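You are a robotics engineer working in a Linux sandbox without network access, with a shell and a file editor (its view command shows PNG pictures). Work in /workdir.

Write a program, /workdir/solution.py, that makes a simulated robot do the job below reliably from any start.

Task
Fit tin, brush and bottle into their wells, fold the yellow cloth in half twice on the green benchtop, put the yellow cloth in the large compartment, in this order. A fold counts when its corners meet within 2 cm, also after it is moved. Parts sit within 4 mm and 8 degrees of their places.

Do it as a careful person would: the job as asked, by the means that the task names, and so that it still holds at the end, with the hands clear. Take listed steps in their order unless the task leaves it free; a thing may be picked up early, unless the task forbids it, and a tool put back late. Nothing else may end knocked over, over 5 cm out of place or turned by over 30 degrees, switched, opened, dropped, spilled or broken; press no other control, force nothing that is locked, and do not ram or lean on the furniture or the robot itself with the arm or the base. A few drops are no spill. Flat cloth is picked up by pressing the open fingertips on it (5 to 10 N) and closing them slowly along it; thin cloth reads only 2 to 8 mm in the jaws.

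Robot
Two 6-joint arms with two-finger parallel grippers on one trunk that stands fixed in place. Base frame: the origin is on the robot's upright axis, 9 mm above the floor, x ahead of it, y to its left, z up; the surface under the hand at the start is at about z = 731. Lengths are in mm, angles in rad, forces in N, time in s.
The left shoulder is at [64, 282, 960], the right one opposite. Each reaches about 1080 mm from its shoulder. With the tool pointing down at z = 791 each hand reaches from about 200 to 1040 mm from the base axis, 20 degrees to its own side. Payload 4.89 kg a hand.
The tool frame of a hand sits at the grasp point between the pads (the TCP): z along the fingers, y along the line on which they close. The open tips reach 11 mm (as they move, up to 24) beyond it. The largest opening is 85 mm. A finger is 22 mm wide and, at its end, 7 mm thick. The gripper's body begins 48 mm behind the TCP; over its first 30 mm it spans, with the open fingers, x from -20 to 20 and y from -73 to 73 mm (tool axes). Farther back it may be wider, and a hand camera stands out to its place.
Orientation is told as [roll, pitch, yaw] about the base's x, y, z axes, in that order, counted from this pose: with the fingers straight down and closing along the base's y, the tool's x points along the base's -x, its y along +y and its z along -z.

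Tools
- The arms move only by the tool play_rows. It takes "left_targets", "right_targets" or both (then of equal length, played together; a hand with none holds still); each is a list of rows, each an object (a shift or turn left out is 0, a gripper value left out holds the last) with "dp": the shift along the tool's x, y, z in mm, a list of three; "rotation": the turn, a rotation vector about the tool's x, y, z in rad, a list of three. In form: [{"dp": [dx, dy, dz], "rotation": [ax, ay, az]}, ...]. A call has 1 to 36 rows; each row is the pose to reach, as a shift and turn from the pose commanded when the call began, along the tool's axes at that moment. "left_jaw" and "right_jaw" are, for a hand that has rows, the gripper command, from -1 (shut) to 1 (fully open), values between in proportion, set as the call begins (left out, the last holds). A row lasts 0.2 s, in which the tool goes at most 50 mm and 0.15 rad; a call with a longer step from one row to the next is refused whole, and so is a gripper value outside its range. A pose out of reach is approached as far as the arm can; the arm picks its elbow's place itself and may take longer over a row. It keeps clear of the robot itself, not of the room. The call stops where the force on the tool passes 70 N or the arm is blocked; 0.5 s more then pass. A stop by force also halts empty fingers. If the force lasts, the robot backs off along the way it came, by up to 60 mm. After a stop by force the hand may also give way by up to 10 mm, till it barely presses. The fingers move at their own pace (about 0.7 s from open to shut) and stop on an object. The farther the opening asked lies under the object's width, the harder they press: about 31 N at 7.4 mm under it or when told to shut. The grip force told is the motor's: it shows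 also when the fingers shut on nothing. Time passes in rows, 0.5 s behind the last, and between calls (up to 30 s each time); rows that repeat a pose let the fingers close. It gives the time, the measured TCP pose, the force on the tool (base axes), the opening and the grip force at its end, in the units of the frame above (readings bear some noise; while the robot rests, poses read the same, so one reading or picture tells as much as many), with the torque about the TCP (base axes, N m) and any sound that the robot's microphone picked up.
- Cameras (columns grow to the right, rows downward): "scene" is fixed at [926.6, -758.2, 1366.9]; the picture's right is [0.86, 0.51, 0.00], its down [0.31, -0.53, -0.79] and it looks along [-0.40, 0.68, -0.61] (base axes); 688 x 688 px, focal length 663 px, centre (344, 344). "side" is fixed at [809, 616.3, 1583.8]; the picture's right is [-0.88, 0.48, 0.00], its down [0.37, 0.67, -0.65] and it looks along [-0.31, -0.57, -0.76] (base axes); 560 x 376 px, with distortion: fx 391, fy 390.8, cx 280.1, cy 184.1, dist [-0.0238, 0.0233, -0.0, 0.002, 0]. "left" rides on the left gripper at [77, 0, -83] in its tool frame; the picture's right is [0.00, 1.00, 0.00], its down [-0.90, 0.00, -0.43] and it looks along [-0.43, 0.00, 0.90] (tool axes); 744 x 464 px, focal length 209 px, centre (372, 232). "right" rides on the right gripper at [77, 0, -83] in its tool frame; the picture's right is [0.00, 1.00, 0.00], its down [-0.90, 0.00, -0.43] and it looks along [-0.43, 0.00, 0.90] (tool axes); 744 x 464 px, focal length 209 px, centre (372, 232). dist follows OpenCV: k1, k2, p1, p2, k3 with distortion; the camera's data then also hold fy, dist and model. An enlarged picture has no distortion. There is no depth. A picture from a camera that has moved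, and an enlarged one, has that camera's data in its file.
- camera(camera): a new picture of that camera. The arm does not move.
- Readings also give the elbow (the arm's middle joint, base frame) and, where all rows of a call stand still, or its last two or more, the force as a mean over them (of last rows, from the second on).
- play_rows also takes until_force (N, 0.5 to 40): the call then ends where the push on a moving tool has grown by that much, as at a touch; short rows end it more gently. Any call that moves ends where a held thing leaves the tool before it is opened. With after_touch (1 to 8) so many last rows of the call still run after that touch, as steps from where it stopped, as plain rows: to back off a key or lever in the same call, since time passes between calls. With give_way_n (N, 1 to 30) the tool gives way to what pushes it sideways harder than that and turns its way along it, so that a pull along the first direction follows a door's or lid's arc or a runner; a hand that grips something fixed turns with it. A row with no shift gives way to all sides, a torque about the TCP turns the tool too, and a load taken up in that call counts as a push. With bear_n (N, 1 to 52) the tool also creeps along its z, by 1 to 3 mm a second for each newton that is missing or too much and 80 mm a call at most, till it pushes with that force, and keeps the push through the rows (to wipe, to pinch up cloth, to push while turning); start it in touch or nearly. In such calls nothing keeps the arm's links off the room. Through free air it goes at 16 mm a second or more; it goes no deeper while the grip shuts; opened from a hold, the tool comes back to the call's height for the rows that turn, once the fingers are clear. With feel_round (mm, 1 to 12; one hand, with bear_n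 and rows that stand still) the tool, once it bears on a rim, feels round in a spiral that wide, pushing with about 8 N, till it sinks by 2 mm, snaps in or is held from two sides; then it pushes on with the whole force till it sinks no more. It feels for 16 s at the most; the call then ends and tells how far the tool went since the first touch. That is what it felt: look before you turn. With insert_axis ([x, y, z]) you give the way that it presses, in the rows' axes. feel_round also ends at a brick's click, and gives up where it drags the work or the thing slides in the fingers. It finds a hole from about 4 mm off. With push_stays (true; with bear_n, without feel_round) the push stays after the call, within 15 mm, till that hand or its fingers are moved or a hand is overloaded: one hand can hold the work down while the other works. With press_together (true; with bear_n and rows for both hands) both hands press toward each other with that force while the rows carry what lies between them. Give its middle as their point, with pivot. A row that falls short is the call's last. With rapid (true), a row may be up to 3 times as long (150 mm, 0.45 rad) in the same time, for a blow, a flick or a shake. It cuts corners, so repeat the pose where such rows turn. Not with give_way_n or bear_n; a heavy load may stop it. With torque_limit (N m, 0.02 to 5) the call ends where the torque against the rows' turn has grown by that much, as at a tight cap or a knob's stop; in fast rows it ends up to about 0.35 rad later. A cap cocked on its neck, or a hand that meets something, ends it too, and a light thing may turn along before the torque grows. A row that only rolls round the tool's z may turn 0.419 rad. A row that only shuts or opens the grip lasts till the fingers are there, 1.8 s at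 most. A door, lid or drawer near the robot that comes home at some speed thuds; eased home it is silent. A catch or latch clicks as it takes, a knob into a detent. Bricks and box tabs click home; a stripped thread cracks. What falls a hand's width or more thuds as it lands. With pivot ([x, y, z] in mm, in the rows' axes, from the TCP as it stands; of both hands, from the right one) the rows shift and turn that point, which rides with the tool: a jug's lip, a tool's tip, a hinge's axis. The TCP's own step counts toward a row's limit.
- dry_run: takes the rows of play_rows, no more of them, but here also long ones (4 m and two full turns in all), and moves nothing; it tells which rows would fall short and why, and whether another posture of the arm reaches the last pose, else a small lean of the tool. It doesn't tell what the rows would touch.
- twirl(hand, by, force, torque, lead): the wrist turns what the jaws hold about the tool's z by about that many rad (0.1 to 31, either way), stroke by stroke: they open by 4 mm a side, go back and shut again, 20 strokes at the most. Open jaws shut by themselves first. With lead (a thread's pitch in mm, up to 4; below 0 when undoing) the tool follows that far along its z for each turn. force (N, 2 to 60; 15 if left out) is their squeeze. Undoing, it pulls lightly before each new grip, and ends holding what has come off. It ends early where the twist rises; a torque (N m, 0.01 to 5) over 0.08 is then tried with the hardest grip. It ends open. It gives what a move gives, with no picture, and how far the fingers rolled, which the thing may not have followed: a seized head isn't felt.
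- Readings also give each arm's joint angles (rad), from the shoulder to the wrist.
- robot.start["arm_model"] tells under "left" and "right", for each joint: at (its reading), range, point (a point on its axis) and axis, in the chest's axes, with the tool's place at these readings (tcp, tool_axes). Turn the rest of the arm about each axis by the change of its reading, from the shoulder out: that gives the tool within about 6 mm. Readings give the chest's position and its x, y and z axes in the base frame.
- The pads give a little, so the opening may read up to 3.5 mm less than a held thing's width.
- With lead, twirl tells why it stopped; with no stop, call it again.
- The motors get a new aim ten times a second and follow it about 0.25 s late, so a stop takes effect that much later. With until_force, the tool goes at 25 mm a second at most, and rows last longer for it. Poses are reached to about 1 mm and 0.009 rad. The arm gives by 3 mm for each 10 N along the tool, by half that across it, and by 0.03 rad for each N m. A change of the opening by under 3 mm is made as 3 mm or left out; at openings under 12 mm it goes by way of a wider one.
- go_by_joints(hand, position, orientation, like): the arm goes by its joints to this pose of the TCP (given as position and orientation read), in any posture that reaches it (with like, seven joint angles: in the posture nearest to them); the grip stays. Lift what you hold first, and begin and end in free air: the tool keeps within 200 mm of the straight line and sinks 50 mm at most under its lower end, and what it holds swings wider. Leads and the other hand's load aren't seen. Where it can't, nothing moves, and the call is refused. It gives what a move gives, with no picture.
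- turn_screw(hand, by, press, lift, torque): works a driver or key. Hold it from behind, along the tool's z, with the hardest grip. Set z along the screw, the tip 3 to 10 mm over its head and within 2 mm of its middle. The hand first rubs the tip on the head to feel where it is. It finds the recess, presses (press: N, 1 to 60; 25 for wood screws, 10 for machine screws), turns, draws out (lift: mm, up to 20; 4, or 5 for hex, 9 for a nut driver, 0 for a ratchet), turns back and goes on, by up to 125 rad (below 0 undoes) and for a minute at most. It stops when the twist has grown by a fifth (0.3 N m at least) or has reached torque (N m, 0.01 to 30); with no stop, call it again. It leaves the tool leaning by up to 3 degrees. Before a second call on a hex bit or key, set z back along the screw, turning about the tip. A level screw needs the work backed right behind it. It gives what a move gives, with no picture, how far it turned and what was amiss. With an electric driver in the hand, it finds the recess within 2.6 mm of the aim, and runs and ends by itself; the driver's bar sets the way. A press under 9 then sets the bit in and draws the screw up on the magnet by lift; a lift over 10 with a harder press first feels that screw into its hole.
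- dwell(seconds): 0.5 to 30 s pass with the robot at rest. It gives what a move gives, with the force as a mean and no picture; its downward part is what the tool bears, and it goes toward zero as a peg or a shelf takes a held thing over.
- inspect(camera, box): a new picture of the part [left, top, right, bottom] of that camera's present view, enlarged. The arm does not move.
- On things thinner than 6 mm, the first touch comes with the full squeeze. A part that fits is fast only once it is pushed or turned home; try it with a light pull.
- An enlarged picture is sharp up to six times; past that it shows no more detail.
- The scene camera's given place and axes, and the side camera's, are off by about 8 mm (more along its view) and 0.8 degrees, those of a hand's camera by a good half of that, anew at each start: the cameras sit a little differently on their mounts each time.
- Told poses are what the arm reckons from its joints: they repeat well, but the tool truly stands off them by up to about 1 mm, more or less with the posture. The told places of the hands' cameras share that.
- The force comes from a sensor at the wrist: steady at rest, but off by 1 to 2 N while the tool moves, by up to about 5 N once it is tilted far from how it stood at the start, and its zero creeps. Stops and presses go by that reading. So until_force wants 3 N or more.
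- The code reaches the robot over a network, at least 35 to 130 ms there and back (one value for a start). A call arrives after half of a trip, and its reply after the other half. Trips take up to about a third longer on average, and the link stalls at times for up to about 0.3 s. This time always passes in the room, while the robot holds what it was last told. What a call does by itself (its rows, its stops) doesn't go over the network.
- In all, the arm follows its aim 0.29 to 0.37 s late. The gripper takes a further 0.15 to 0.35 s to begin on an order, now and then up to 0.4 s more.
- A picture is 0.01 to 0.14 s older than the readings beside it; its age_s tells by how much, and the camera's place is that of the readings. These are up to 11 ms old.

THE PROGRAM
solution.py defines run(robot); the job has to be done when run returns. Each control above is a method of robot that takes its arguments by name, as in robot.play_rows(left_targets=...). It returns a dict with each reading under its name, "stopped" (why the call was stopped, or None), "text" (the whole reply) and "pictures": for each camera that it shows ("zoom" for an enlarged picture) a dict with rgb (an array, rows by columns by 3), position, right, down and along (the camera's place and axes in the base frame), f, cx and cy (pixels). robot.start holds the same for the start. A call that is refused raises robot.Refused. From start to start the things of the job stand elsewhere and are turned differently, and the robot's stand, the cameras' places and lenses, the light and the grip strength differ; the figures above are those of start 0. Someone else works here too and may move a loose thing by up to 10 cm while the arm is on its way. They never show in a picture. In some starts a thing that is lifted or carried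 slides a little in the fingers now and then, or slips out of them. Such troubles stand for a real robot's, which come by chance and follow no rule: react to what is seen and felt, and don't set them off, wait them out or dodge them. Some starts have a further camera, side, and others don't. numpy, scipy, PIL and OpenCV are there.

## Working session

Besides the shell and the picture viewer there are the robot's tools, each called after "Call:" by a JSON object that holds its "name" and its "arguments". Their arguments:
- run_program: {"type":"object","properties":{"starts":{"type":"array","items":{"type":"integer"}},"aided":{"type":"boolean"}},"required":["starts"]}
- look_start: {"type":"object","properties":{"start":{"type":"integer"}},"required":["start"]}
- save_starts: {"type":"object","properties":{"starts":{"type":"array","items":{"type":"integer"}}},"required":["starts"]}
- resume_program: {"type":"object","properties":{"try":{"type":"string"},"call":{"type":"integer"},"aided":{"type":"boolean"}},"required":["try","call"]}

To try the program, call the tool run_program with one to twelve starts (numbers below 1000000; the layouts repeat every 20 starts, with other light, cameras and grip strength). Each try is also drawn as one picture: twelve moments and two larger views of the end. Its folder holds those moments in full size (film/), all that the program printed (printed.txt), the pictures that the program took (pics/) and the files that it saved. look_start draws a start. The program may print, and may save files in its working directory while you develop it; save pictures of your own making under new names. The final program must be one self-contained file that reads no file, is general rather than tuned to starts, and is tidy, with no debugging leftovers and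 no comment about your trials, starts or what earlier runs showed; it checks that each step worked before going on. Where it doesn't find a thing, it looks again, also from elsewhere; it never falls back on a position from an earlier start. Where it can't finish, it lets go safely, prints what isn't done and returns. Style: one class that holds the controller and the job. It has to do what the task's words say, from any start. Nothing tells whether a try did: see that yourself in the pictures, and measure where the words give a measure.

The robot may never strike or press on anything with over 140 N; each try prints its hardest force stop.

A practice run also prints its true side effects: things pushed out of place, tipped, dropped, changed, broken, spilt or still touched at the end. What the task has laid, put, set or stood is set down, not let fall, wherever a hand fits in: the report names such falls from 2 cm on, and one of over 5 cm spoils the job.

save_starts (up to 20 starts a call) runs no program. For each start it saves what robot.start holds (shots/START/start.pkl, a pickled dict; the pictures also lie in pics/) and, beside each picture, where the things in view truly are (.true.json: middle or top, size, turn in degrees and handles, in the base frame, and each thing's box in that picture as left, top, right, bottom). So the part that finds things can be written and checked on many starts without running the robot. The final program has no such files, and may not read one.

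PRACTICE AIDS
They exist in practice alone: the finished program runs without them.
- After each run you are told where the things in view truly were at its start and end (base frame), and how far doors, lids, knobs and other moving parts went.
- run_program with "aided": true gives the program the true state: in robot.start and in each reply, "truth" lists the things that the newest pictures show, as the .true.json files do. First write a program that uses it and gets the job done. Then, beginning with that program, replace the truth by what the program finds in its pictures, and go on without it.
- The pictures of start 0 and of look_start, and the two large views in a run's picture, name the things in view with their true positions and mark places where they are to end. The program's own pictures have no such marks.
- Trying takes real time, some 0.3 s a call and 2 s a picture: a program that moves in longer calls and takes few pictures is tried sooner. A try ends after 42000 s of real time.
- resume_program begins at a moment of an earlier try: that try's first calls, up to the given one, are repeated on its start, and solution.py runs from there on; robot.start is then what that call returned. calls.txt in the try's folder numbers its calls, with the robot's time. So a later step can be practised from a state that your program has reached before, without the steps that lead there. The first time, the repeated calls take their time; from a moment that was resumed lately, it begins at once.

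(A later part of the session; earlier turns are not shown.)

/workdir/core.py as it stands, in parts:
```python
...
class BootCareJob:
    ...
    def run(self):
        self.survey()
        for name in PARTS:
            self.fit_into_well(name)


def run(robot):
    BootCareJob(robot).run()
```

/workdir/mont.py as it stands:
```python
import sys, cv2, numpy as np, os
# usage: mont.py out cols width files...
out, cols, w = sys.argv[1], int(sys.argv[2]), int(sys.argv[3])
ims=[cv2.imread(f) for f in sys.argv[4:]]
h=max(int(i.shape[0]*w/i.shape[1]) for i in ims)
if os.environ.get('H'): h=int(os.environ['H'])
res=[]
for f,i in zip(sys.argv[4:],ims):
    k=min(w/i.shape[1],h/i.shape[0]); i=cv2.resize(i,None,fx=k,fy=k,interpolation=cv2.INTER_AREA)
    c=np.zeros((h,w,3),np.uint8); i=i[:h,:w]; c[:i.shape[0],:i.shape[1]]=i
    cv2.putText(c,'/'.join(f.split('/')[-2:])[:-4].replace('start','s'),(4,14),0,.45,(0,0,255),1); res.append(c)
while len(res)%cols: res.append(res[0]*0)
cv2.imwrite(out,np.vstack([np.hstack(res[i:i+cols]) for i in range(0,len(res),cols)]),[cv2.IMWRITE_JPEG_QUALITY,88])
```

Call:
{"name": "run_program", "arguments": {"starts": [0,1,2,3,4,5,6,7,8,12,13,14], "aided": true}}

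```text
start 0: the program ran to its end; ended at 1360 s after 493 calls; force stops 0; side effects: none; picture: runs/037_start0/film.png
truly, at the start (base frame, mm): red balm tin middle [557.0, 405.0, 743.0], turned 30.0 degrees; boot brush middle [581.0, 296.0, 745.0], turned 75.0 degrees; small oil bottle middle [532.0, 163.0, 764.0], turned -27.0 degrees; yellow cloth middle [764.0, 230.0, 752.0], its own corners [[713.0, 371.0, 736.0], [737.0, 219.0, 731.0], [889.0, 146.0, 731.0], [675.0, 188.0, 731.0]], 28% lying open; green benchtop top [816.0, -4.0, 731.0], turned -86.0 degrees; large compartment top [644.0, -351.0, 735.0], turned -86.0 degrees; black care box middle [684.0, -348.0, 746.0], turned -86.0 degrees
truly, at the end (base frame, mm): red balm tin middle [557.0, 405.0, 743.0], turned 30.0 degrees; boot brush middle [474.0, 552.0, 745.0], turned 29.0 degrees; small oil bottle middle [533.0, 532.0, 746.0], turned -51.0 degrees; yellow cloth middle [649.0, -333.0, 744.0], its own corners [[709.0, -246.0, 776.0], [713.0, -252.0, 765.0], [666.0, -245.0, 784.0], [726.0, -359.0, 747.0]], 29% lying open; green benchtop top [816.0, -4.0, 731.0], turned -86.0 degrees; large compartment top [644.0, -351.0, 735.0], turned -86.0 degrees; black care box middle [684.0, -348.0, 746.0], turned -86.0 degrees

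start 1: the program ran to its end; ended at 1367 s after 474 calls; force stops 0; side effects: none; picture: runs/037_start1/film.png
truly, at the start (base frame, mm): red balm tin middle [582.0, 324.0, 751.0], turned -137.0 degrees; boot brush middle [585.0, -10.0, 752.0], turned 22.0 degrees; small oil bottle middle [558.0, 186.0, 771.0], turned -73.0 degrees; yellow cloth middle [741.0, 256.0, 756.0], its own corners [[762.0, 378.0, 739.0], [712.0, 272.0, 739.0], [797.0, 130.0, 739.0], [654.0, 283.0, 739.0]], 29% lying open; green benchtop top [836.0, -50.0, 738.0], turned -84.0 degrees; large compartment top [674.0, -402.0, 742.0], turned -84.0 degrees; black care box middle [714.0, -398.0, 753.0], turned -84.0 degrees
truly, at the end (base frame, mm): red balm tin middle [582.0, 324.0, 751.0], turned -137.0 degrees; boot brush middle [473.0, 486.0, 752.0], turned 33.0 degrees; small oil bottle middle [578.0, 494.0, 771.0], turned -40.0 degrees; yellow cloth middle [678.0, -39.0, 740.0], its own corners [[821.0, 129.0, 739.0], [818.0, -155.0, 739.0], [541.0, -204.0, 747.0], [520.0, 93.0, 739.0]], 98% lying open; green benchtop top [836.0, -50.0, 738.0], turned -84.0 degrees; large compartment top [674.0, -402.0, 742.0], turned -84.0 degrees
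RuntimeError: enough

start 2: the program ran to its end; ended at 1263 s after 443 calls; force stops 0; side effects: none; picture: runs/037_start2/film.png
truly, at the start (base frame, mm): red balm tin middle [628.0, 229.0, 752.0], turned -89.0 degrees; boot brush middle [532.0, -122.0, 753.0], turned -160.0 degrees; small oil bottle middle [511.0, -32.0, 772.0], turned 55.0 degrees; yellow cloth middle [776.0, -64.0, 760.0], its own corners [[734.0, 43.0, 740.0], [759.0, -67.0, 740.0], [892.0, -172.0, 740.0], [702.0, -55.0, 742.0]], 27% lying open; green benchtop top [758.0, -275.0, 739.0], turned -103.0 degrees; large compartment top [494.0, -558.0, 743.0], turned -103.0 degrees; black care box middle [533.0, -567.0, 754.0], turned -103.0 degrees
truly, at the end (base frame, mm): red balm tin middle [628.0, 229.0, 752.0], turned -89.0 degrees; boot brush middle [593.0, 348.0, 753.0], turned -173.0 degrees; small oil bottle middle [643.0, 318.0, 754.0], turned 100.0 degrees; yellow cloth middle [632.0, -118.0, 749.0], its own corners [[613.0, -182.0, 740.0], [610.0, -287.0, 757.0], [727.0, -24.0, 758.0], [672.0, 49.0, 778.0]], 37% lying open; green benchtop top [758.0, -275.0, 739.0], turned -103.0 degrees; large compartment top [494.0, -558.0, 743.0], turned -103.0 degrees
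RuntimeError: enough

start 3: the program ran to its end; ended at 564 s after 194 calls; force stops 0; side effects: none; picture: runs/037_start3/film.png
truly, at the start (base frame, mm): red balm tin middle [546.0, 24.0, 762.0], turned 173.0 degrees; boot brush middle [417.0, 266.0, 764.0], turned 143.0 degrees; small oil bottle middle [392.0, 361.0, 783.0], turned -53.0 degrees; yellow cloth middle [626.0, 223.0, 769.0], its own corners [[606.0, 377.0, 754.0], [635.0, 222.0, 751.0], [730.0, 125.0, 751.0], [541.0, 222.0, 753.0]], 29% lying open; green benchtop top [684.0, -5.0, 750.0], turned -85.0 degrees; large compartment top [521.0, -357.0, 754.0], turned -85.0 degrees; black care box middle [561.0, -353.0, 765.0], turned -85.0 degrees
truly, at the end (base frame, mm): red balm tin middle [335.0, 535.0, 762.0], turned -139.0 degrees; boot brush middle [434.0, 548.0, 764.0], turned -133.0 degrees; small oil bottle middle [392.0, 361.0, 783.0], turned -53.0 degrees; yellow cloth middle [666.0, -10.0, 759.0], its own corners [[704.0, -117.0, 751.0], [701.0, -186.0, 751.0], [665.0, 52.0, 751.0], [570.0, 130.0, 761.0]], 44% lying open; green benchtop top [684.0, -5.0, 750.0], turned -85.0 degrees; large compartment top [521.0, -357.0, 754.0], turned -85.0 degrees
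RuntimeError: enough

start 4: the program ran to its end; ended at 1040 s after 366 calls; force stops 0; side effects: none; picture: runs/037_start4/film.png
truly, at the start (base frame, mm): red balm tin middle [556.0, 440.0, 747.0], turned -161.0 degrees; boot brush middle [556.0, 287.0, 749.0], turned -55.0 degrees; small oil bottle middle [489.0, 173.0, 768.0], turned 25.0 degrees; yellow cloth middle [721.0, 323.0, 760.0], its own corners [[708.0, 441.0, 735.0], [710.0, 316.0, 735.0], [813.0, 251.0, 739.0], [683.0, 329.0, 739.0]], 18% lying open; green benchtop top [815.0, 97.0, 735.0], turned -83.0 degrees; large compartment top [663.0, -260.0, 739.0], turned -83.0 degrees; black care box middle [703.0, -255.0, 750.0], turned -83.0 degrees
truly, at the end (base frame, mm): red balm tin middle [556.0, 440.0, 747.0], turned -161.0 degrees; boot brush middle [451.0, 626.0, 749.0], turned 49.0 degrees; small oil bottle middle [547.0, 638.0, 768.0], turned 81.0 degrees; yellow cloth middle [742.0, 190.0, 737.0], its own corners [[578.0, 332.0, 740.0], [845.0, 316.0, 754.0], [910.0, 75.0, 739.0], [614.0, 33.0, 737.0]], 93% lying open; green benchtop top [815.0, 97.0, 735.0], turned -83.0 degrees; large compartment top [663.0, -260.0, 739.0], turned -83.0 degrees
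RuntimeError: enough

start 5: the program ran to its end; ended at 582 s after 216 calls; force stops 0; side effects: none; picture: runs/037_start5/film.png
truly, at the start (base frame, mm): red balm tin middle [408.0, 463.0, 745.0], turned -81.0 degrees; boot brush middle [518.0, 261.0, 746.0], turned 65.0 degrees; small oil bottle middle [447.0, 398.0, 765.0], turned -127.0 degrees; yellow cloth middle [660.0, 397.0, 750.0], its own corners [[655.0, 551.0, 733.0], [651.0, 394.0, 733.0], [760.0, 289.0, 733.0], [572.0, 398.0, 737.0]], 31% lying open; green benchtop top [769.0, 147.0, 732.0], turned -78.0 degrees; large compartment top [650.0, -222.0, 736.0], turned -78.0 degrees; black care box middle [689.0, -214.0, 747.0], turned -78.0 degrees
truly, at the end (base frame, mm): red balm tin middle [408.0, 463.0, 745.0], turned -81.0 degrees; boot brush middle [361.0, 644.0, 746.0], turned 59.0 degrees; small oil bottle middle [499.0, 689.0, 747.0], turned -60.0 degrees; yellow cloth middle [640.0, 145.0, 734.0], its own corners [[528.0, -43.0, 733.0], [775.0, 58.0, 733.0], [750.0, 340.0, 733.0], [472.0, 254.0, 733.0]], 98% lying open; green benchtop top [769.0, 147.0, 732.0], turned -78.0 degrees; large compartment top [650.0, -222.0, 736.0], turned -78.0 degrees
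RuntimeError: enough

start 6: the program ran to its end; ended at 587 s after 226 calls; force stops 0; side effects: none; picture: runs/037_start6/film.png
truly, at the start (base frame, mm): red balm tin middle [578.0, 584.0, 743.0], turned 2.0 degrees; boot brush middle [542.0, 415.0, 745.0], turned -42.0 degrees; small oil bottle middle [530.0, 292.0, 764.0], turned -160.0 degrees; yellow cloth middle [712.0, 398.0, 749.0], its own corners [[642.0, 492.0, 732.0], [693.0, 392.0, 732.0], [860.0, 345.0, 732.0], [628.0, 363.0, 732.0]], 30% lying open; green benchtop top [827.0, 205.0, 731.0], turned -77.0 degrees; large compartment top [712.0, -166.0, 735.0], turned -77.0 degrees; black care box middle [751.0, -157.0, 746.0], turned -77.0 degrees
truly, at the end (base frame, mm): red balm tin middle [578.0, 584.0, 743.0], turned 2.0 degrees; boot brush middle [433.0, 645.0, 745.0], turned 44.0 degrees; small oil bottle middle [503.0, 715.0, 764.0], turned -112.0 degrees; yellow cloth middle [658.0, 192.0, 732.0], its own corners [[479.0, 303.0, 732.0], [766.0, 356.0, 732.0], [839.0, 64.0, 733.0], [543.0, 24.0, 732.0]], 98% lying open; green benchtop top [827.0, 205.0, 731.0], turned -77.0 degrees; large compartment top [712.0, -166.0, 735.0], turned -77.0 degrees
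RuntimeError: enough

start 7: the program ran to its end; ended at 609 s after 215 calls; force stops 0; side effects: none; picture: runs/037_start7/film.png
truly, at the start (base frame, mm): red balm tin middle [418.0, 394.0, 745.0], turned -27.0 degrees; boot brush middle [400.0, 174.0, 746.0], turned -174.0 degrees; small oil bottle middle [362.0, 95.0, 765.0], turned -62.0 degrees; yellow cloth middle [579.0, 266.0, 754.0], its own corners [[534.0, 379.0, 734.0], [537.0, 259.0, 733.0], [706.0, 198.0, 733.0], [491.0, 245.0, 734.0]], 28% lying open; green benchtop top [666.0, 54.0, 732.0], turned -81.0 degrees; large compartment top [526.0, -307.0, 736.0], turned -81.0 degrees; black care box middle [565.0, -301.0, 747.0], turned -81.0 degrees
truly, at the end (base frame, mm): red balm tin middle [418.0, 394.0, 745.0], turned -27.0 degrees; boot brush middle [278.0, 569.0, 746.0], turned -110.0 degrees; small oil bottle middle [380.0, 586.0, 765.0], turned 18.0 degrees; yellow cloth middle [663.0, 67.0, 734.0], its own corners [[491.0, 187.0, 733.0], [534.0, -71.0, 748.0], [835.0, -51.0, 751.0], [785.0, 232.0, 746.0]], 96% lying open; green benchtop top [666.0, 54.0, 732.0], turned -81.0 degrees; large compartment top [526.0, -307.0, 736.0], turned -81.0 degrees
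RuntimeError: enough

start 8: the program ran to its end; ended at 954 s after 332 calls; force stops 0; side effects: none; picture: runs/037_start8/film.png
truly, at the start (base frame, mm): red balm tin middle [549.0, 269.0, 748.0], turned 10.0 degrees; boot brush middle [524.0, 158.0, 750.0], turned -5.0 degrees; small oil bottle middle [576.0, -37.0, 769.0], turned -52.0 degrees; yellow cloth middle [734.0, 53.0, 755.0], its own corners [[790.0, 193.0, 737.0], [728.0, 49.0, 737.0], [802.0, -89.0, 737.0], [638.0, 93.0, 737.0]], 32% lying open; green benchtop top [739.0, -168.0, 736.0], turned -102.0 degrees; large compartment top [479.0, -455.0, 740.0], turned -102.0 degrees; black care box middle [518.0, -463.0, 751.0], turned -102.0 degrees
truly, at the end (base frame, mm): red balm tin middle [549.0, 269.0, 748.0], turned 10.0 degrees; boot brush middle [566.0, 448.0, 750.0], turned 24.0 degrees; small oil bottle middle [663.0, 431.0, 769.0], turned -50.0 degrees; yellow cloth middle [634.0, -61.0, 738.0], its own corners [[523.0, 127.0, 737.0], [459.0, -162.0, 755.0], [734.0, -248.0, 754.0], [786.0, 24.0, 755.0]], 98% lying open; green benchtop top [739.0, -168.0, 736.0], turned -102.0 degrees; large compartment top [479.0, -455.0, 740.0], turned -102.0 degrees
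RuntimeError: enough

start 12: the program ran to its end; ended at 1175 s after 399 calls; force stops 0; side effects: none; picture: runs/037_start12/film.png
truly, at the start (base frame, mm): red balm tin middle [554.0, 332.0, 755.0], turned -122.0 degrees; boot brush middle [435.0, 129.0, 756.0], turned 151.0 degrees; small oil bottle middle [511.0, 62.0, 775.0], turned -63.0 degrees; yellow cloth middle [684.0, 113.0, 760.0], its own corners [[716.0, 224.0, 743.0], [668.0, 117.0, 743.0], [726.0, -37.0, 743.0], [637.0, 152.0, 743.0]], 28% lying open; green benchtop top [696.0, -180.0, 742.0], turned -96.0 degrees; large compartment top [467.0, -492.0, 746.0], turned -96.0 degrees; black care box middle [506.0, -496.0, 757.0], turned -96.0 degrees
truly, at the end (base frame, mm): red balm tin middle [554.0, 332.0, 755.0], turned -122.0 degrees; boot brush middle [457.0, 420.0, 756.0], turned -152.0 degrees; small oil bottle middle [447.0, 318.0, 775.0], turned -33.0 degrees; yellow cloth middle [631.0, -20.0, 746.0], its own corners [[485.0, -181.0, 744.0], [508.0, 66.0, 761.0], [771.0, 145.0, 755.0], [782.0, -150.0, 762.0]], 88% lying open; green benchtop top [696.0, -180.0, 742.0], turned -96.0 degrees; large compartment top [467.0, -492.0, 746.0], turned -96.0 degrees
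RuntimeError: enough

start 13: the program ran to its end; ended at 1477 s after 498 calls; force stops 0; side effects: care brush on the floor; picture: runs/037_start13/film.png
truly, at the start (base frame, mm): red balm tin middle [787.0, 209.0, 742.0], turned 52.0 degrees; boot brush middle [692.0, 174.0, 744.0], turned 65.0 degrees; small oil bottle middle [543.0, -6.0, 763.0], turned -143.0 degrees; yellow cloth middle [833.0, 38.0, 753.0], its own corners [[860.0, 160.0, 731.0], [820.0, 35.0, 731.0], [858.0, -128.0, 731.0], [802.0, 70.0, 739.0]], 23% lying open; green benchtop top [806.0, -258.0, 730.0], turned -104.0 degrees; large compartment top [535.0, -534.0, 734.0], turned -104.0 degrees; black care box middle [573.0, -544.0, 745.0], turned -104.0 degrees
truly, at the end (base frame, mm): red balm tin middle [825.0, 233.0, 742.0], turned 49.0 degrees; boot brush middle [475.0, 299.0, 7.0], turned 169.0 degrees; small oil bottle middle [652.0, 367.0, 763.0], turned -115.0 degrees; yellow cloth middle [704.0, 26.0, 735.0], its own corners [[592.0, 202.0, 734.0], [879.0, 120.0, 749.0], [814.0, -66.0, 746.0], [524.0, -52.0, 733.0]], 80% lying open; green benchtop top [806.0, -258.0, 730.0], turned -104.0 degrees; large compartment top [535.0, -534.0, 734.0], turned -104.0 degrees; black care box middle [573.0, -544.0, 745.0], turned -104.0 degrees
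RuntimeError: enough

start 14: the program ran to its end; ended at 1047 s after 363 calls; force stops 0; side effects: none; picture: runs/037_start14/film.png
truly, at the start (base frame, mm): red balm tin middle [672.0, 276.0, 762.0], turned 129.0 degrees; boot brush middle [533.0, 233.0, 764.0], turned 138.0 degrees; small oil bottle middle [486.0, -105.0, 783.0], turned 115.0 degrees; yellow cloth middle [725.0, 6.0, 773.0], its own corners [[736.0, 123.0, 751.0], [721.0, 1.0, 751.0], [783.0, -85.0, 760.0], [666.0, 45.0, 751.0]], 23% lying open; green benchtop top [748.0, -240.0, 750.0], turned -100.0 degrees; large compartment top [497.0, -535.0, 754.0], turned -100.0 degrees; black care box middle [536.0, -542.0, 765.0], turned -100.0 degrees
truly, at the end (base frame, mm): red balm tin middle [672.0, 276.0, 762.0], turned 129.0 degrees; boot brush middle [533.0, 233.0, 764.0], turned 138.0 degrees; small oil bottle middle [551.0, 374.0, 783.0], turned 163.0 degrees; yellow cloth middle [648.0, -47.0, 752.0], its own corners [[824.0, 85.0, 761.0], [521.0, 113.0, 759.0], [479.0, -181.0, 765.0], [772.0, -206.0, 751.0]], 97% lying open; green benchtop top [748.0, -240.0, 750.0], turned -100.0 degrees; large compartment top [497.0, -535.0, 754.0], turned -100.0 degrees
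RuntimeError: enough
```

```bash
cd /workdir; for R in runs/037_start*; do echo $R $(awk '/^SEE/{n++} /^MARK flat/{printf "%d ", n} /^MARK twice/{n=0} /^MARK stuck/{printf "stuck "} /Error/{printf "%s ", $0} /^END/{printf "| %s %d", $2, $4}' $R/log.txt); done; for R in runs/037_start*; do awk -v r=${R##*start} '/^REL fold1/{f=$0} /^VARIANT/{v=$2} /pinch:/{w=""; for(i=1;i<=NF;i++) if($i ~ /^w[0-9]/) w=w" "$i} /^plan/{l=$NF} /^REL patted/{print "V" v, "s" r, l, w, substr($0,12)}' $R/log.txt; done | sort
```

```text
runs/037_start0 4 5 6 5 | 1359.3 3649
runs/037_start1 5 7 stuck if s.k > 11 and not getattr(s, 'folding', 0): s.mark('stuck'); raise RuntimeError('enough') RuntimeError: enough | 1366.2 3885
runs/037_start12 6 3 stuck if s.k > 11 and not getattr(s, 'folding', 0): s.mark('stuck'); raise RuntimeError('enough') RuntimeError: enough | 1174.8 3079
runs/037_start13 11 4 stuck if s.k > 11 and not getattr(s, 'folding', 0): s.mark('stuck'); raise RuntimeError('enough') RuntimeError: enough | 1476.3 4171
runs/037_start14 8 stuck if s.k > 11 and not getattr(s, 'folding', 0): s.mark('stuck'); raise RuntimeError('enough') RuntimeError: enough | 1047.2 2729
runs/037_start2 4 6 stuck if s.k > 11 and not getattr(s, 'folding', 0): s.mark('stuck'); raise RuntimeError('enough') RuntimeError: enough | 1262.5 3520
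runs/037_start3 stuck if s.k > 11 and not getattr(s, 'folding', 0): s.mark('stuck'); raise RuntimeError('enough') RuntimeError: enough | 563.6 1384
runs/037_start4 8 stuck if s.k > 11 and not getattr(s, 'folding', 0): s.mark('stuck'); raise RuntimeError('enough') RuntimeError: enough | 1039.8 2849
runs/037_start5 stuck if s.k > 11 and not getattr(s, 'folding', 0): s.mark('stuck'); raise RuntimeError('enough') RuntimeError: enough | 581.7 1405
runs/037_start6 stuck if s.k > 11 and not getattr(s, 'folding', 0): s.mark('stuck'); raise RuntimeError('enough') RuntimeError: enough | 586.6 1498
runs/037_start7 stuck if s.k > 11 and not getattr(s, 'folding', 0): s.mark('stuck'); raise RuntimeError('enough') RuntimeError: enough | 608.8 1325
runs/037_start8 6 stuck if s.k > 11 and not getattr(s, 'folding', 0): s.mark('stuck'); raise RuntimeError('enough') RuntimeError: enough | 953.1 2356
V0 s0 0)  w5.9 w2.0 (0 0 5) (9 2 7) (-7 0 16) (-103 -109 13) xy 158 3d 158
V0 s1 0)  w4.7 w1.9 (0 0 1) (29 12 2) (32 37 1) (33 29 12) xy 48 3d 48
V0 s12 0)  w2.3 w6.4 (0 0 1) (22 22 6) (6 34 20) (-108 -117 24) xy 190 3d 191
V0 s13 0)  w2.3 w2.3 (0 0 1) (-4 16 10) (1 13 10) (6 -6 9) xy 23 3d 23
V1 s0 0)  w4.0 w3.2 (0 0 0) (23 20 2) (26 23 17) (-1 -2 27) xy 36 3d 41
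V1 s1 0)  w7.8 w7.8 (0 0 1) (29 -6 20) (68 -301 1) (34 -277 1) xy 308 3d 308
V1 s13 0)  w2.3 w1.6 (0 0 1) (8 8 1) (3 21 9) (-46 -15 6) xy 60 3d 61
V1 s14 0)  w3.1 w2.1 (0 0 1) (3 5 2) (1 18 1) (-13 15 13) xy 19 3d 23
V1 s2 0)  w2.9 w7.0 (0 0 2) (5 4 1) (3 16 14) (-98 -123 20) xy 172 3d 172
V2 s0 0.85)  w85.1 w2.3 (0 0 10) (5 -19 11) (-32 7 7) (29 -227 0) xy 241 3d 241
V2 s2 0.85)  w24.3 w5.1 (0 0 1) (63 7 1) (53 9 9) (49 -4 9) xy 63 3d 63
V3 s0 0.8)  w7.6 w2.3 (0 0 3) (11 -8 0) (0 9 8) (-98 -150 30) xy 186 3d 187
V3 s12 0.8)  w9.9 w7.6 (0 0 1) (7 22 1) (12 15 1) (2 9 18) xy 22 3d 22
V3 s4 0.8)  w4.5 w4.5 (0 0 0) (32 38 0) (23 40 3) (22 4 23) xy 49 3d 49
V3 s8 0.8)  w0.0 w7.2 (0 0 2) (14 18 4) (6 19 6) (7 -1 20) xy 22 3d 26
```

```bash
cd /workdir && for S in 5 6 7; do echo == $S; grep -v MARK runs/037_start$S/log.txt | grep -v -e File -e '^    ' -e Trace| sed -e 's/^SEE \[\([0-9]*\) [0-9]*s\]/\n\1/' -e 's/([-0-9]* [-0-9]* \([-0-9]*\))/\1/g' -e 's/quad//; s/\. / /g; s/  */ /g' | tr -d '\n' | sed 's/\([0-9]\+ [-0-9]\+ [-0-9]\+ [-0-9]\+ [-0-9]\+ open\)/\n\1/g' | cut -c1-190; echo; done; python3 - <<'EOF'
import glob,subprocess
F=[]
for S in (5,6,7,3):
    F+=[f.replace('/o','/v').replace('.pk','.png') for f in sorted(glob.glob(f'runs/037_start{S}/o*.pk'))]
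subprocess.run(['python3','mont.py','view/m.jpg','12','165']+F,env={'H':'150'})
EOF
```

```text
== 5
stage [-122.77 20.48]
41 0 0 0 4 open 0.31 [ 95 125 289 234.] stray 37 [ 2 22 -1 27.]  pinch l2:8 [1.7] trail
52 38 0 4 0 open 0.4 [235 179 341 101.] stray 41 [17 41 -2 1.]  pinch l3:1 r2:1 [2.9, 1.7] lay_out True 215.
070 0 4 5 14 open 0.64 [247 293 243 205.] stray 26 [-1 8 -2 -6.]  pinch l0:29 r1:55 [2.4, 2.9] lay_out True 213.
088 0 0 0 12 open 0.81 [264 292 267 311.] stray 16 [16 16 11 11.]  pinch l3:1 r0:3 [1.9, 2.4] lay_out True 266.
0107 0 0 0 3 open 0.91 [314 269 312 306.] stray 13 [ 6 3 3 13.]  pinch l2:3 r1:26 [1.7, 2.4] lay_out True 277.
0126 10 1 0 9 open 0.96 [313 305 310 308.] stray 45 [45 3 11 3.]  smooth_corner smooth_corner
135 10 8 0 10 open 0.99 [313 313 311 312.] stray 35 [35 1 5 2.]  pinch l3:32 r0:36 [2.4, 2.4] lay_out True 238.
0151 11 0 0 0 open 0.92 [313 290 314 293.] stray 17 [ 2 3 2 17.]  pinch l1:13 r0:2 [2.4, 1.9] lay_out True 251.
0170 5 1 14 17 open 0.98 [315 308 310 313.] stray 35 [ 5 13 1 35.]  smooth_corner smooth_corner
181 6 1 15 17 open 0.98 [314 309 312 313.] stray 34 [ 5 11 2 34.]  pinch l2:33 r3:28 [2.4, 2.4] lay_out True 232.
0197 0 0 13 4 open 0.9 [276 294 317 309.] stray 38 [ 3 7 38 1.]  pinch l3:11 r0:5 [2.4, 2.4] lay_out True 271.0RuntimeError: enoughEND 581.7 real 1405.834642648697 cpu 5.694446859

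== 6
 STOP 30 stopped in row 18 (left hand): the held thing left the tool; the commanded pose is now the measured one TEXT 30 ['heard: thud']stage [-171.92 26.22]
41 1 1 1 1 open 0.3 [ 75 151 307 250.] stray 38 [18 15 26 -3.]  pinch l2:2 r3:1 [2.7, 2.4] lay_out True 204.
060 11 3 3 1 open 0.64 [247 261 181 328.] stray 21 [ 1 5 15 9.]  pinch l1:1 r2:1 [2.4, 0.0]
72 15 8 1 1 open 0.65 [250 261 192 328.] stray 27 [ 7 7 27 6.]  pinch l2:3 r3:25 [1.9, 2.4] lay_out True 231.
091 1 9 2 1 open 0.72 [261 291 206 318.] stray 16 [-2 16 14 8.]  pinch l1:1 r2:2 [2.4, 0.3]
103 2 9 7 1 open 0.71 [259 286 210 319.] stray 21 [ 6 21 20 8.]  pinch l2:1 r3:31 [1.9, 6.8] lay_out True 220.
0122 2 10 6 1 open 0.76 [259 300 235 315.] stray 26 [15 26 14 5.]  pinch l1:2 r2:2 [2.4, 1.9] lay_out True 273.
0141 1 8 6 24 open 0.93 [314 269 313 313.] stray 21 [ 0 2 5 12.]  pinch l3:11 r2:2 [2.4, 1.9] lay_out True 261.
0160 1 1 1 1 open 0.95 [314 283 311 317.] stray 20 [ 4 -1 13 19.]  pinch l0:3 r1:21 [1.6, 2.4] lay_out True 276.
0181 12 8 3 21 open 0.97 [315 313 309 305.] stray 25 [25 3 9 4.]  smooth_corner smooth_corner
190 12 9 3 22 open 0.99 [313 314 312 310.] stray 12 [12 2 6 3.]  pinch l3:26 r2:42 [2.4, 2.4] lay_out True 236.
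0207 1 1 13 1 open 0.92 [312 290 314 295.] stray 13 [ 1 3 2 13.]  pinch l0:12 r3:2 [2.4, 2.7] lay_out True 255.0RuntimeError: enoughEND 586.6 real 1498.426118850708 cpu 5.79095592

== 7
 TEXT 30 ["left hand (row 16: the arm would meet the robot's body; short by 14.0 mm and 0.0 rad)"]stage [-6.23 31.41]
41 1 0 0 1 open 0.28 [104 123 288 216.] stray 44 [17 9 25 -0.]  pinch l3:2 r2:3 [2.3, 1.6] lay_out True 202.
057 0 0 0 23 open 0.78 [255 323 297 242.] stray 40 [25 12 22 -3.]  pinch l1:4 r2:5 [2.3, 2.3] lay_out True 250.
073 3 11 17 0 open 0.96 [312 311 301 311.] stray 23 [12 23 2 22.]  smooth_corner smooth_corner smooth_corner
87 3 11 14 0 open 0.97 [307 312 314 309.] stray 21 [ 6 19 2 21.]  pinch l0:38 r3:24 [2.3, 2.3] lay_out True 235.
0103 14 0 0 9 open 0.97 [312 305 310 310.] stray 22 [12 9 22 1.]  smooth_corner smooth_corner smooth_corner
117 14 0 0 9 open 0.95 [313 296 313 308.] stray 23 [ 6 2 23 2.]  pinch l1:31 r2:36 [2.3, 9.2] lay_out True 231.
0133 0 2 3 5 open 0.9 [307 281 314 280.] stray 11 [ 5 11 3 0.]  pinch l1:15 r2:26 [2.9, 2.3] lay_out True 266.
0152 0 14 20 13 open 0.98 [306 303 314 315.] stray 25 [ 9 10 3 25.]  smooth_corner smooth_corner smooth_corner
166 1 14 15 11 open 0.99 [310 312 314 308.] stray 23 [ 1 10 2 23.]  pinch l0:39 r3:30 [2.3, 2.3] lay_out True 238.
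0182 15 0 0 9 open 0.92 [312 295 312 286.] stray 13 [13 -1 5 1.]  pinch l1:12 r2:12 [3.2, 1.6] lay_out True 274.
0199 2 5 4 6 open 0.9 [313 277 313 280.] stray 11 [ 4 11 3 3.]  pinch l0:3 r1:9 [1.6, 2.3] lay_out True 239.0RuntimeError: enoughEND 608.8 real 1325.9086639881134 cpu 5.564226967
Traceback (most recent call last):
  File "/workdir/mont.py", line 1, in <module>
    import sys, cv2, numpy as np, os
ModuleNotFoundError: No module named 'cv2'
```

View /workdir/view/m.jpg

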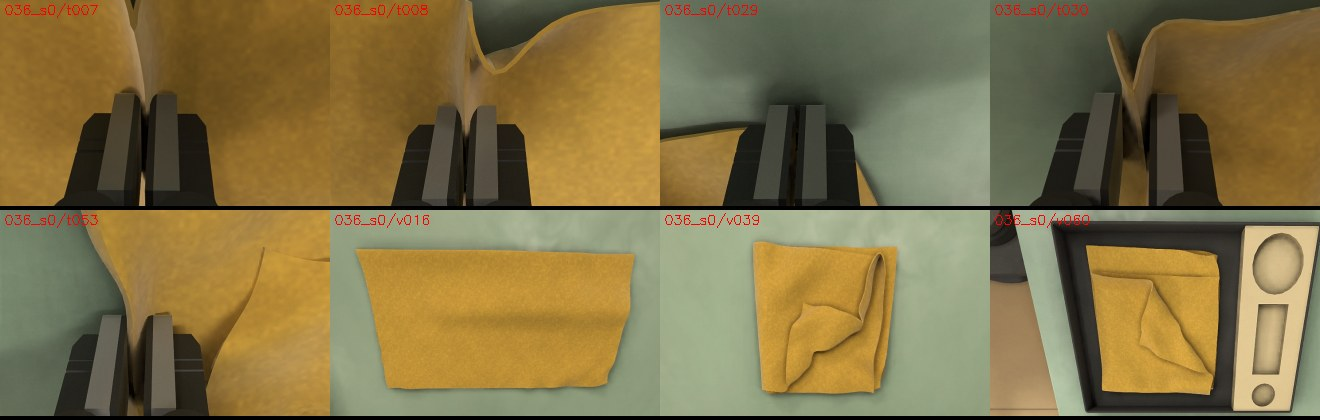

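```bash
cd /workdir && F=$(for S in 5 6 7 3; do ls runs/037_start$S/o*.pk | sed 's#/o#/v#; s#\.pk#.png#' | tail -n 10; done); H=170 python3 mont.py view/m.jpg 10 195 $F
```

```text
(no output)
```

View /workdir/view/m.jpg

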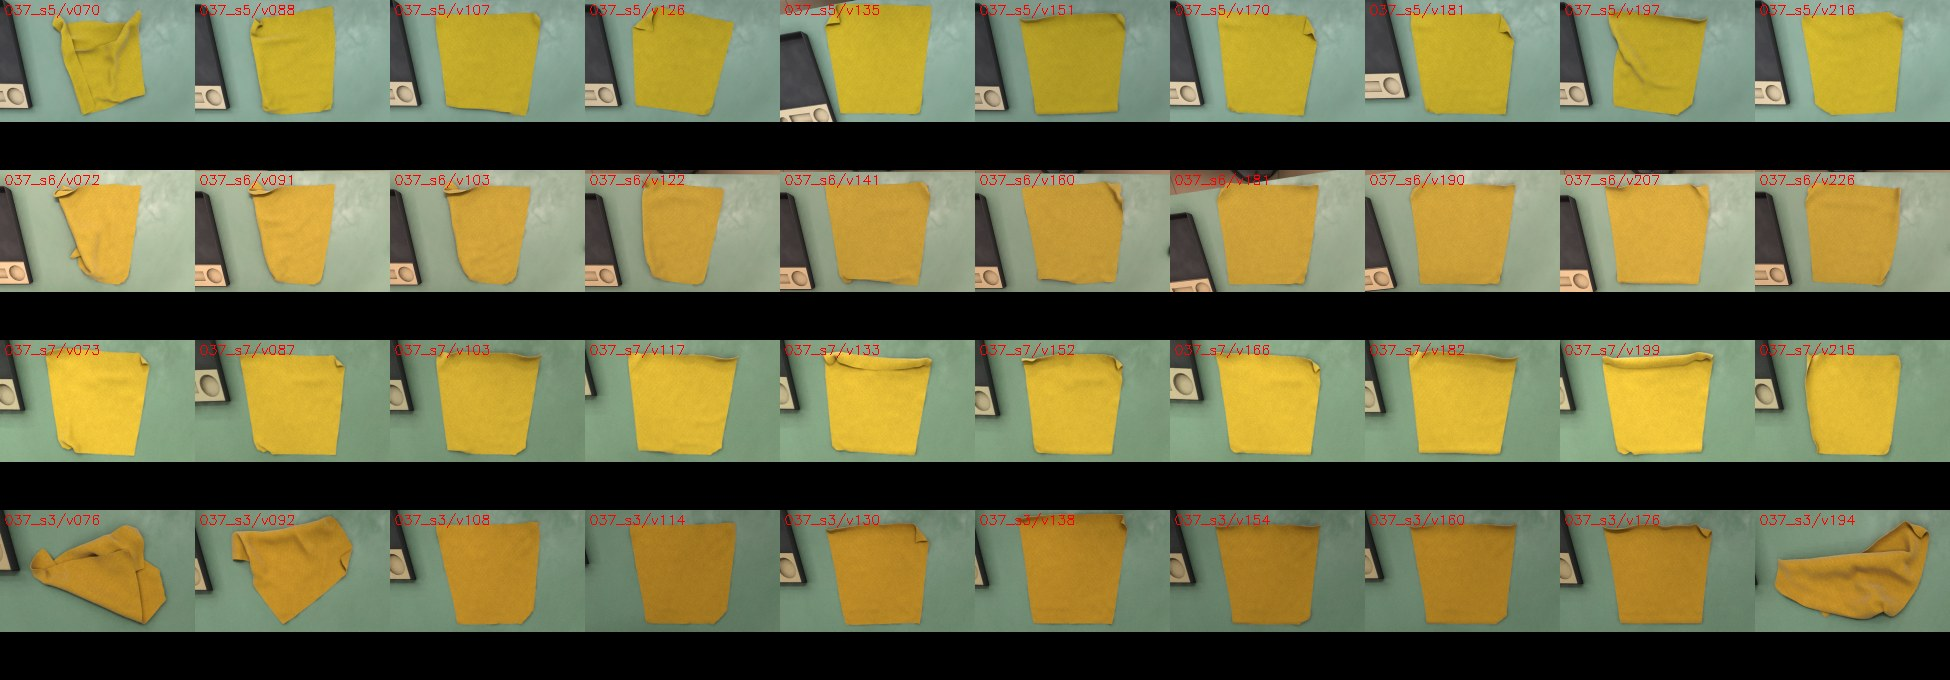

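```bash
cd /workdir && for R in runs/037_start*; do awk -v r=${R##*start} '/^SEE/{see=$0} /^MARK flat/{flat=substr(see,index(see,"quad")+5); gsub(/\./,"",flat); gsub(/  +/," ",flat)} /^lean/{l=$2} /^REL fold1/{f=substr($0,11,index($0,"xy")-12)} /^VARIANT/{v=$2} /^REL pinch2/{p=substr($0,12,index($0,"xy")-13)} /^REL patted/{print "V" v, "s" r, flat, l, f, "|", p}' $R/log.txt; done | sort; F=$(for S in 0 1 12 13 14 2 4 8; do awk '/^SEE/{n=substr($2,2)} /^MARK (flat|once|twice)/{printf "runs/037_start'$S'/v%03d.png\n", n}' runs/037_start$S/log.txt; done); H=135 python3 mont.py view/m.jpg 9 215 $F
```

```text
V0 s0 [311 314 310 308] stray 6 [4 6 1 6]  0.9 (0 0 9) (6 5 15) (7 -299 4) (-1 -306 7) | (0 0 10) (10 2 13) (-3 -278 1) (-7 -278 1)
V0 s1 [312 304 311 313] stray 5 [4 4 2 2]  0.9 (0 0 1) (25 20 9) (19 -282 21) (24 -291 1) | (0 0 1) (24 19 9) (13 -265 27) (25 -264 1)
V0 s12 [307 307 310 311] stray 8 [3 6 5 8]  0.9 (0 0 1) (19 26 13) (16 -280 2) (13 -287 1) | (0 0 1) (21 22 12) (12 -258 1) (13 -257 1)
V0 s13 [311 314 312 298] stray 7 [7 3 7 4]  0.9 (0 0 1) (-8 7 15) (43 -293 5) (39 -304 6) | (0 0 1) (-8 7 15) (39 -278 13) (33 -278 11)
V1 s0 [315 306 311 307] stray 7 [6 5 3 7]  0.9 (0 0 0) (21 6 9) (28 -298 5) (-2 -304 0) | (0 0 0) (21 5 10) (18 -287 5) (-5 -286 0)
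V1 s1 [312 311 313 311] stray 6 [2 6 5 1]  0.9 (0 0 1) (23 -10 24) (30 -310 3) (-2 -281 1) | (0 0 1) (22 -11 24) (20 -281 18) (-2 -263 1)
V1 s13 [314 308 309 312] stray 10 [6 6 5 6]  0.9 (0 0 1) (7 10 8) (-4 -289 13) (-18 -305 6) | (0 0 1) (7 10 8) (-12 -288 14) (-23 -282 1)
V1 s14 [313 311 313 312] stray 9 [1 8 4 9]  0.9 (0 0 8) (4 2 14) (-2 -296 28) (-7 -310 3) | (0 0 7) (4 3 13) (1 -269 34) (-19 -290 1)
V1 s2 [313 313 309 308] stray 5 [5 2 2 4]  0.9 (0 0 14) (11 2 10) (11 -310 7) (5 -305 4) | (0 0 14) (12 1 10) (0 -295 12) (1 -283 8)
V2 s0 [309 303 313 311] stray 5 [5 4 5 2]  0.9 (0 0 11) (6 -19 12) (-16 -330 3) (-11 -311 13) | (0 0 11) (6 -19 12) (-39 -299 30) (-23 -303 15)
V2 s2 [307 308 313 309] stray 9 [-2 6 9 3]  0.9 (0 0 1) (61 -1 1) (63 -301 8) (56 -302 10) | (0 0 1) (61 -1 1) (50 -288 29) (46 -291 15)
V3 s0 [311 313 308 310] stray 5 [4 3 4 5]  0.9 (0 0 15) (18 -5 9) (15 -314 8) (8 -307 5) | (0 0 15) (18 -5 8) (-9 -299 13) (-6 -296 11)
V3 s12 [308 306 314 304] stray 6 [2 5 4 3]  0.9 (0 0 1) (3 15 1) (-6 -286 19) (-38 -299 1) | (0 0 1) (4 14 1) (-12 -248 27) (-33 -269 2)
V3 s4 [311 307 313 310] stray 9 [6 9 2 5]  0.9 (0 0 0) (39 30 0) (30 -268 24) (30 -281 2) | (0 0 0) (37 31 0) (9 -260 29) (24 -255 8)
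V3 s8 [310 311 311 312] stray 8 [2 8 1 1]  0.9 (0 0 2) (18 5 21) (12 -292 20) (-11 -304 2) | (0 0 2) (19 4 21) (-1 -283 30) (4 -288 2)
```

View /workdir/view/m.jpg

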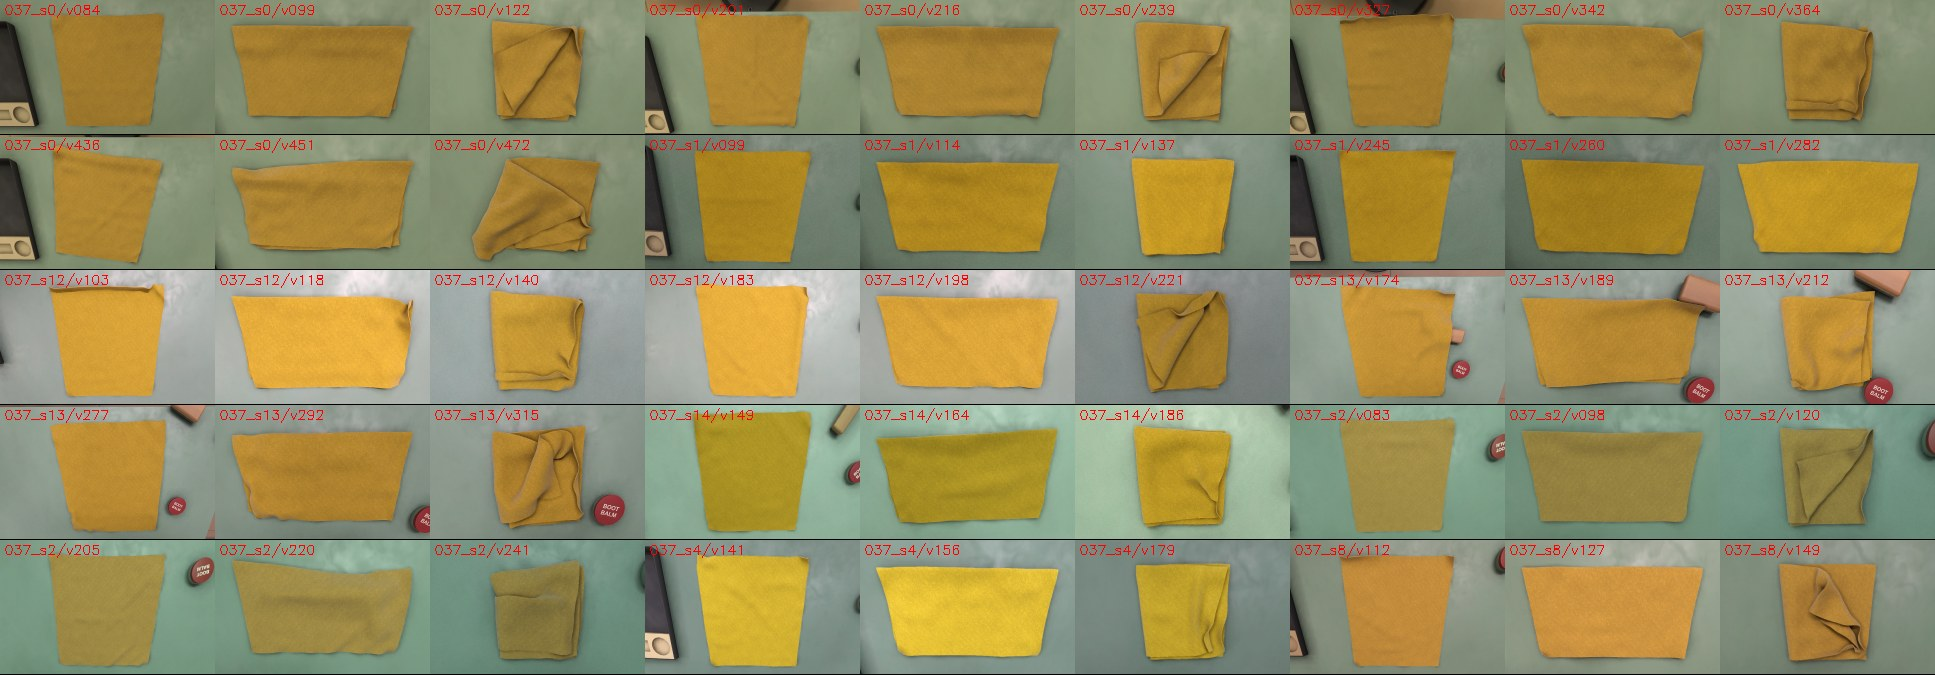

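```bash
cd /workdir && grep -l pinned runs/0*/log.txt | xargs cut -c1-150; R=runs/037_start; H=330 python3 mont.py view/m.jpg 4 480 ${R}5/v170.png ${R}5/v181.png ${R}7/v152.png ${R}7/v166.png ${R}7/v103.png ${R}7/v133.png ${R}6/v207.png ${R}3/v176.png
```

```text
start view 4 stray 34 corner off [ 7. 34. 26. 14.] z [-0.  3.  3. 13.] open 0.95
[7 427s] wiped 3: (-326 -110 0) (-30 -83 2) (-41 196 2) (-319 198 6) open 0.95 top 21.799999999999955 | l(-331 212 106) w0.0 F[0 0 0] r(-459 -674 257)
[10 436s] wiped 2: (-326 -110 0) (-30 -83 2) (-15 198 5) (-319 198 6) open 0.96 top 11.799999999999955 | l(-5 202 105) w0.0 F[0 0 0] r(-459 -675 257) 
[14 449s] wiped 1: (-276 -158 0) (16 -136 0) (35 150 5) (-272 149 6) open 1.0 top 9.799999999999955 | l(-358 742 255) w0.0 F[0 0 0] r(1 -120 106) w0.0
hover view 17 stray 35 corner off [ 6. 33.  4.  2.] z [-0. -0.  6.  7.] open 1.0
[25 475s] wiped 3: (-297 -130 0) (4 -129 7) (6 168 6) (-293 170 4) open 0.95 top 9.799999999999955 | l(-283 161 104) w0.0 F[ 0  0 -1] r(-103 -17 98) w
[34 497s] wiped 2: (-273 -123 0) (28 -98 7) (36 193 7) (-268 181 5) open 0.94 top 9.799999999999955 | l(50 161 104) w0.0 F[ 0 -1  0] r(-129 -18 99) w0
[43 523s] wiped 1: (-258 -133 0) (32 -118 8) (45 178 6) (-260 173 5) open 0.92 top 13.799999999999955 | l(-131 11 99) w0.0 F[0 0 0] r(50 -171 105) w0.
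pinned view 47 stray 8 corner off [4. 6. 2. 7.] z [-0.  9.  7.  6.] open 0.92
END 531.2 real 217.496919631958 cpu 1.525926453
```

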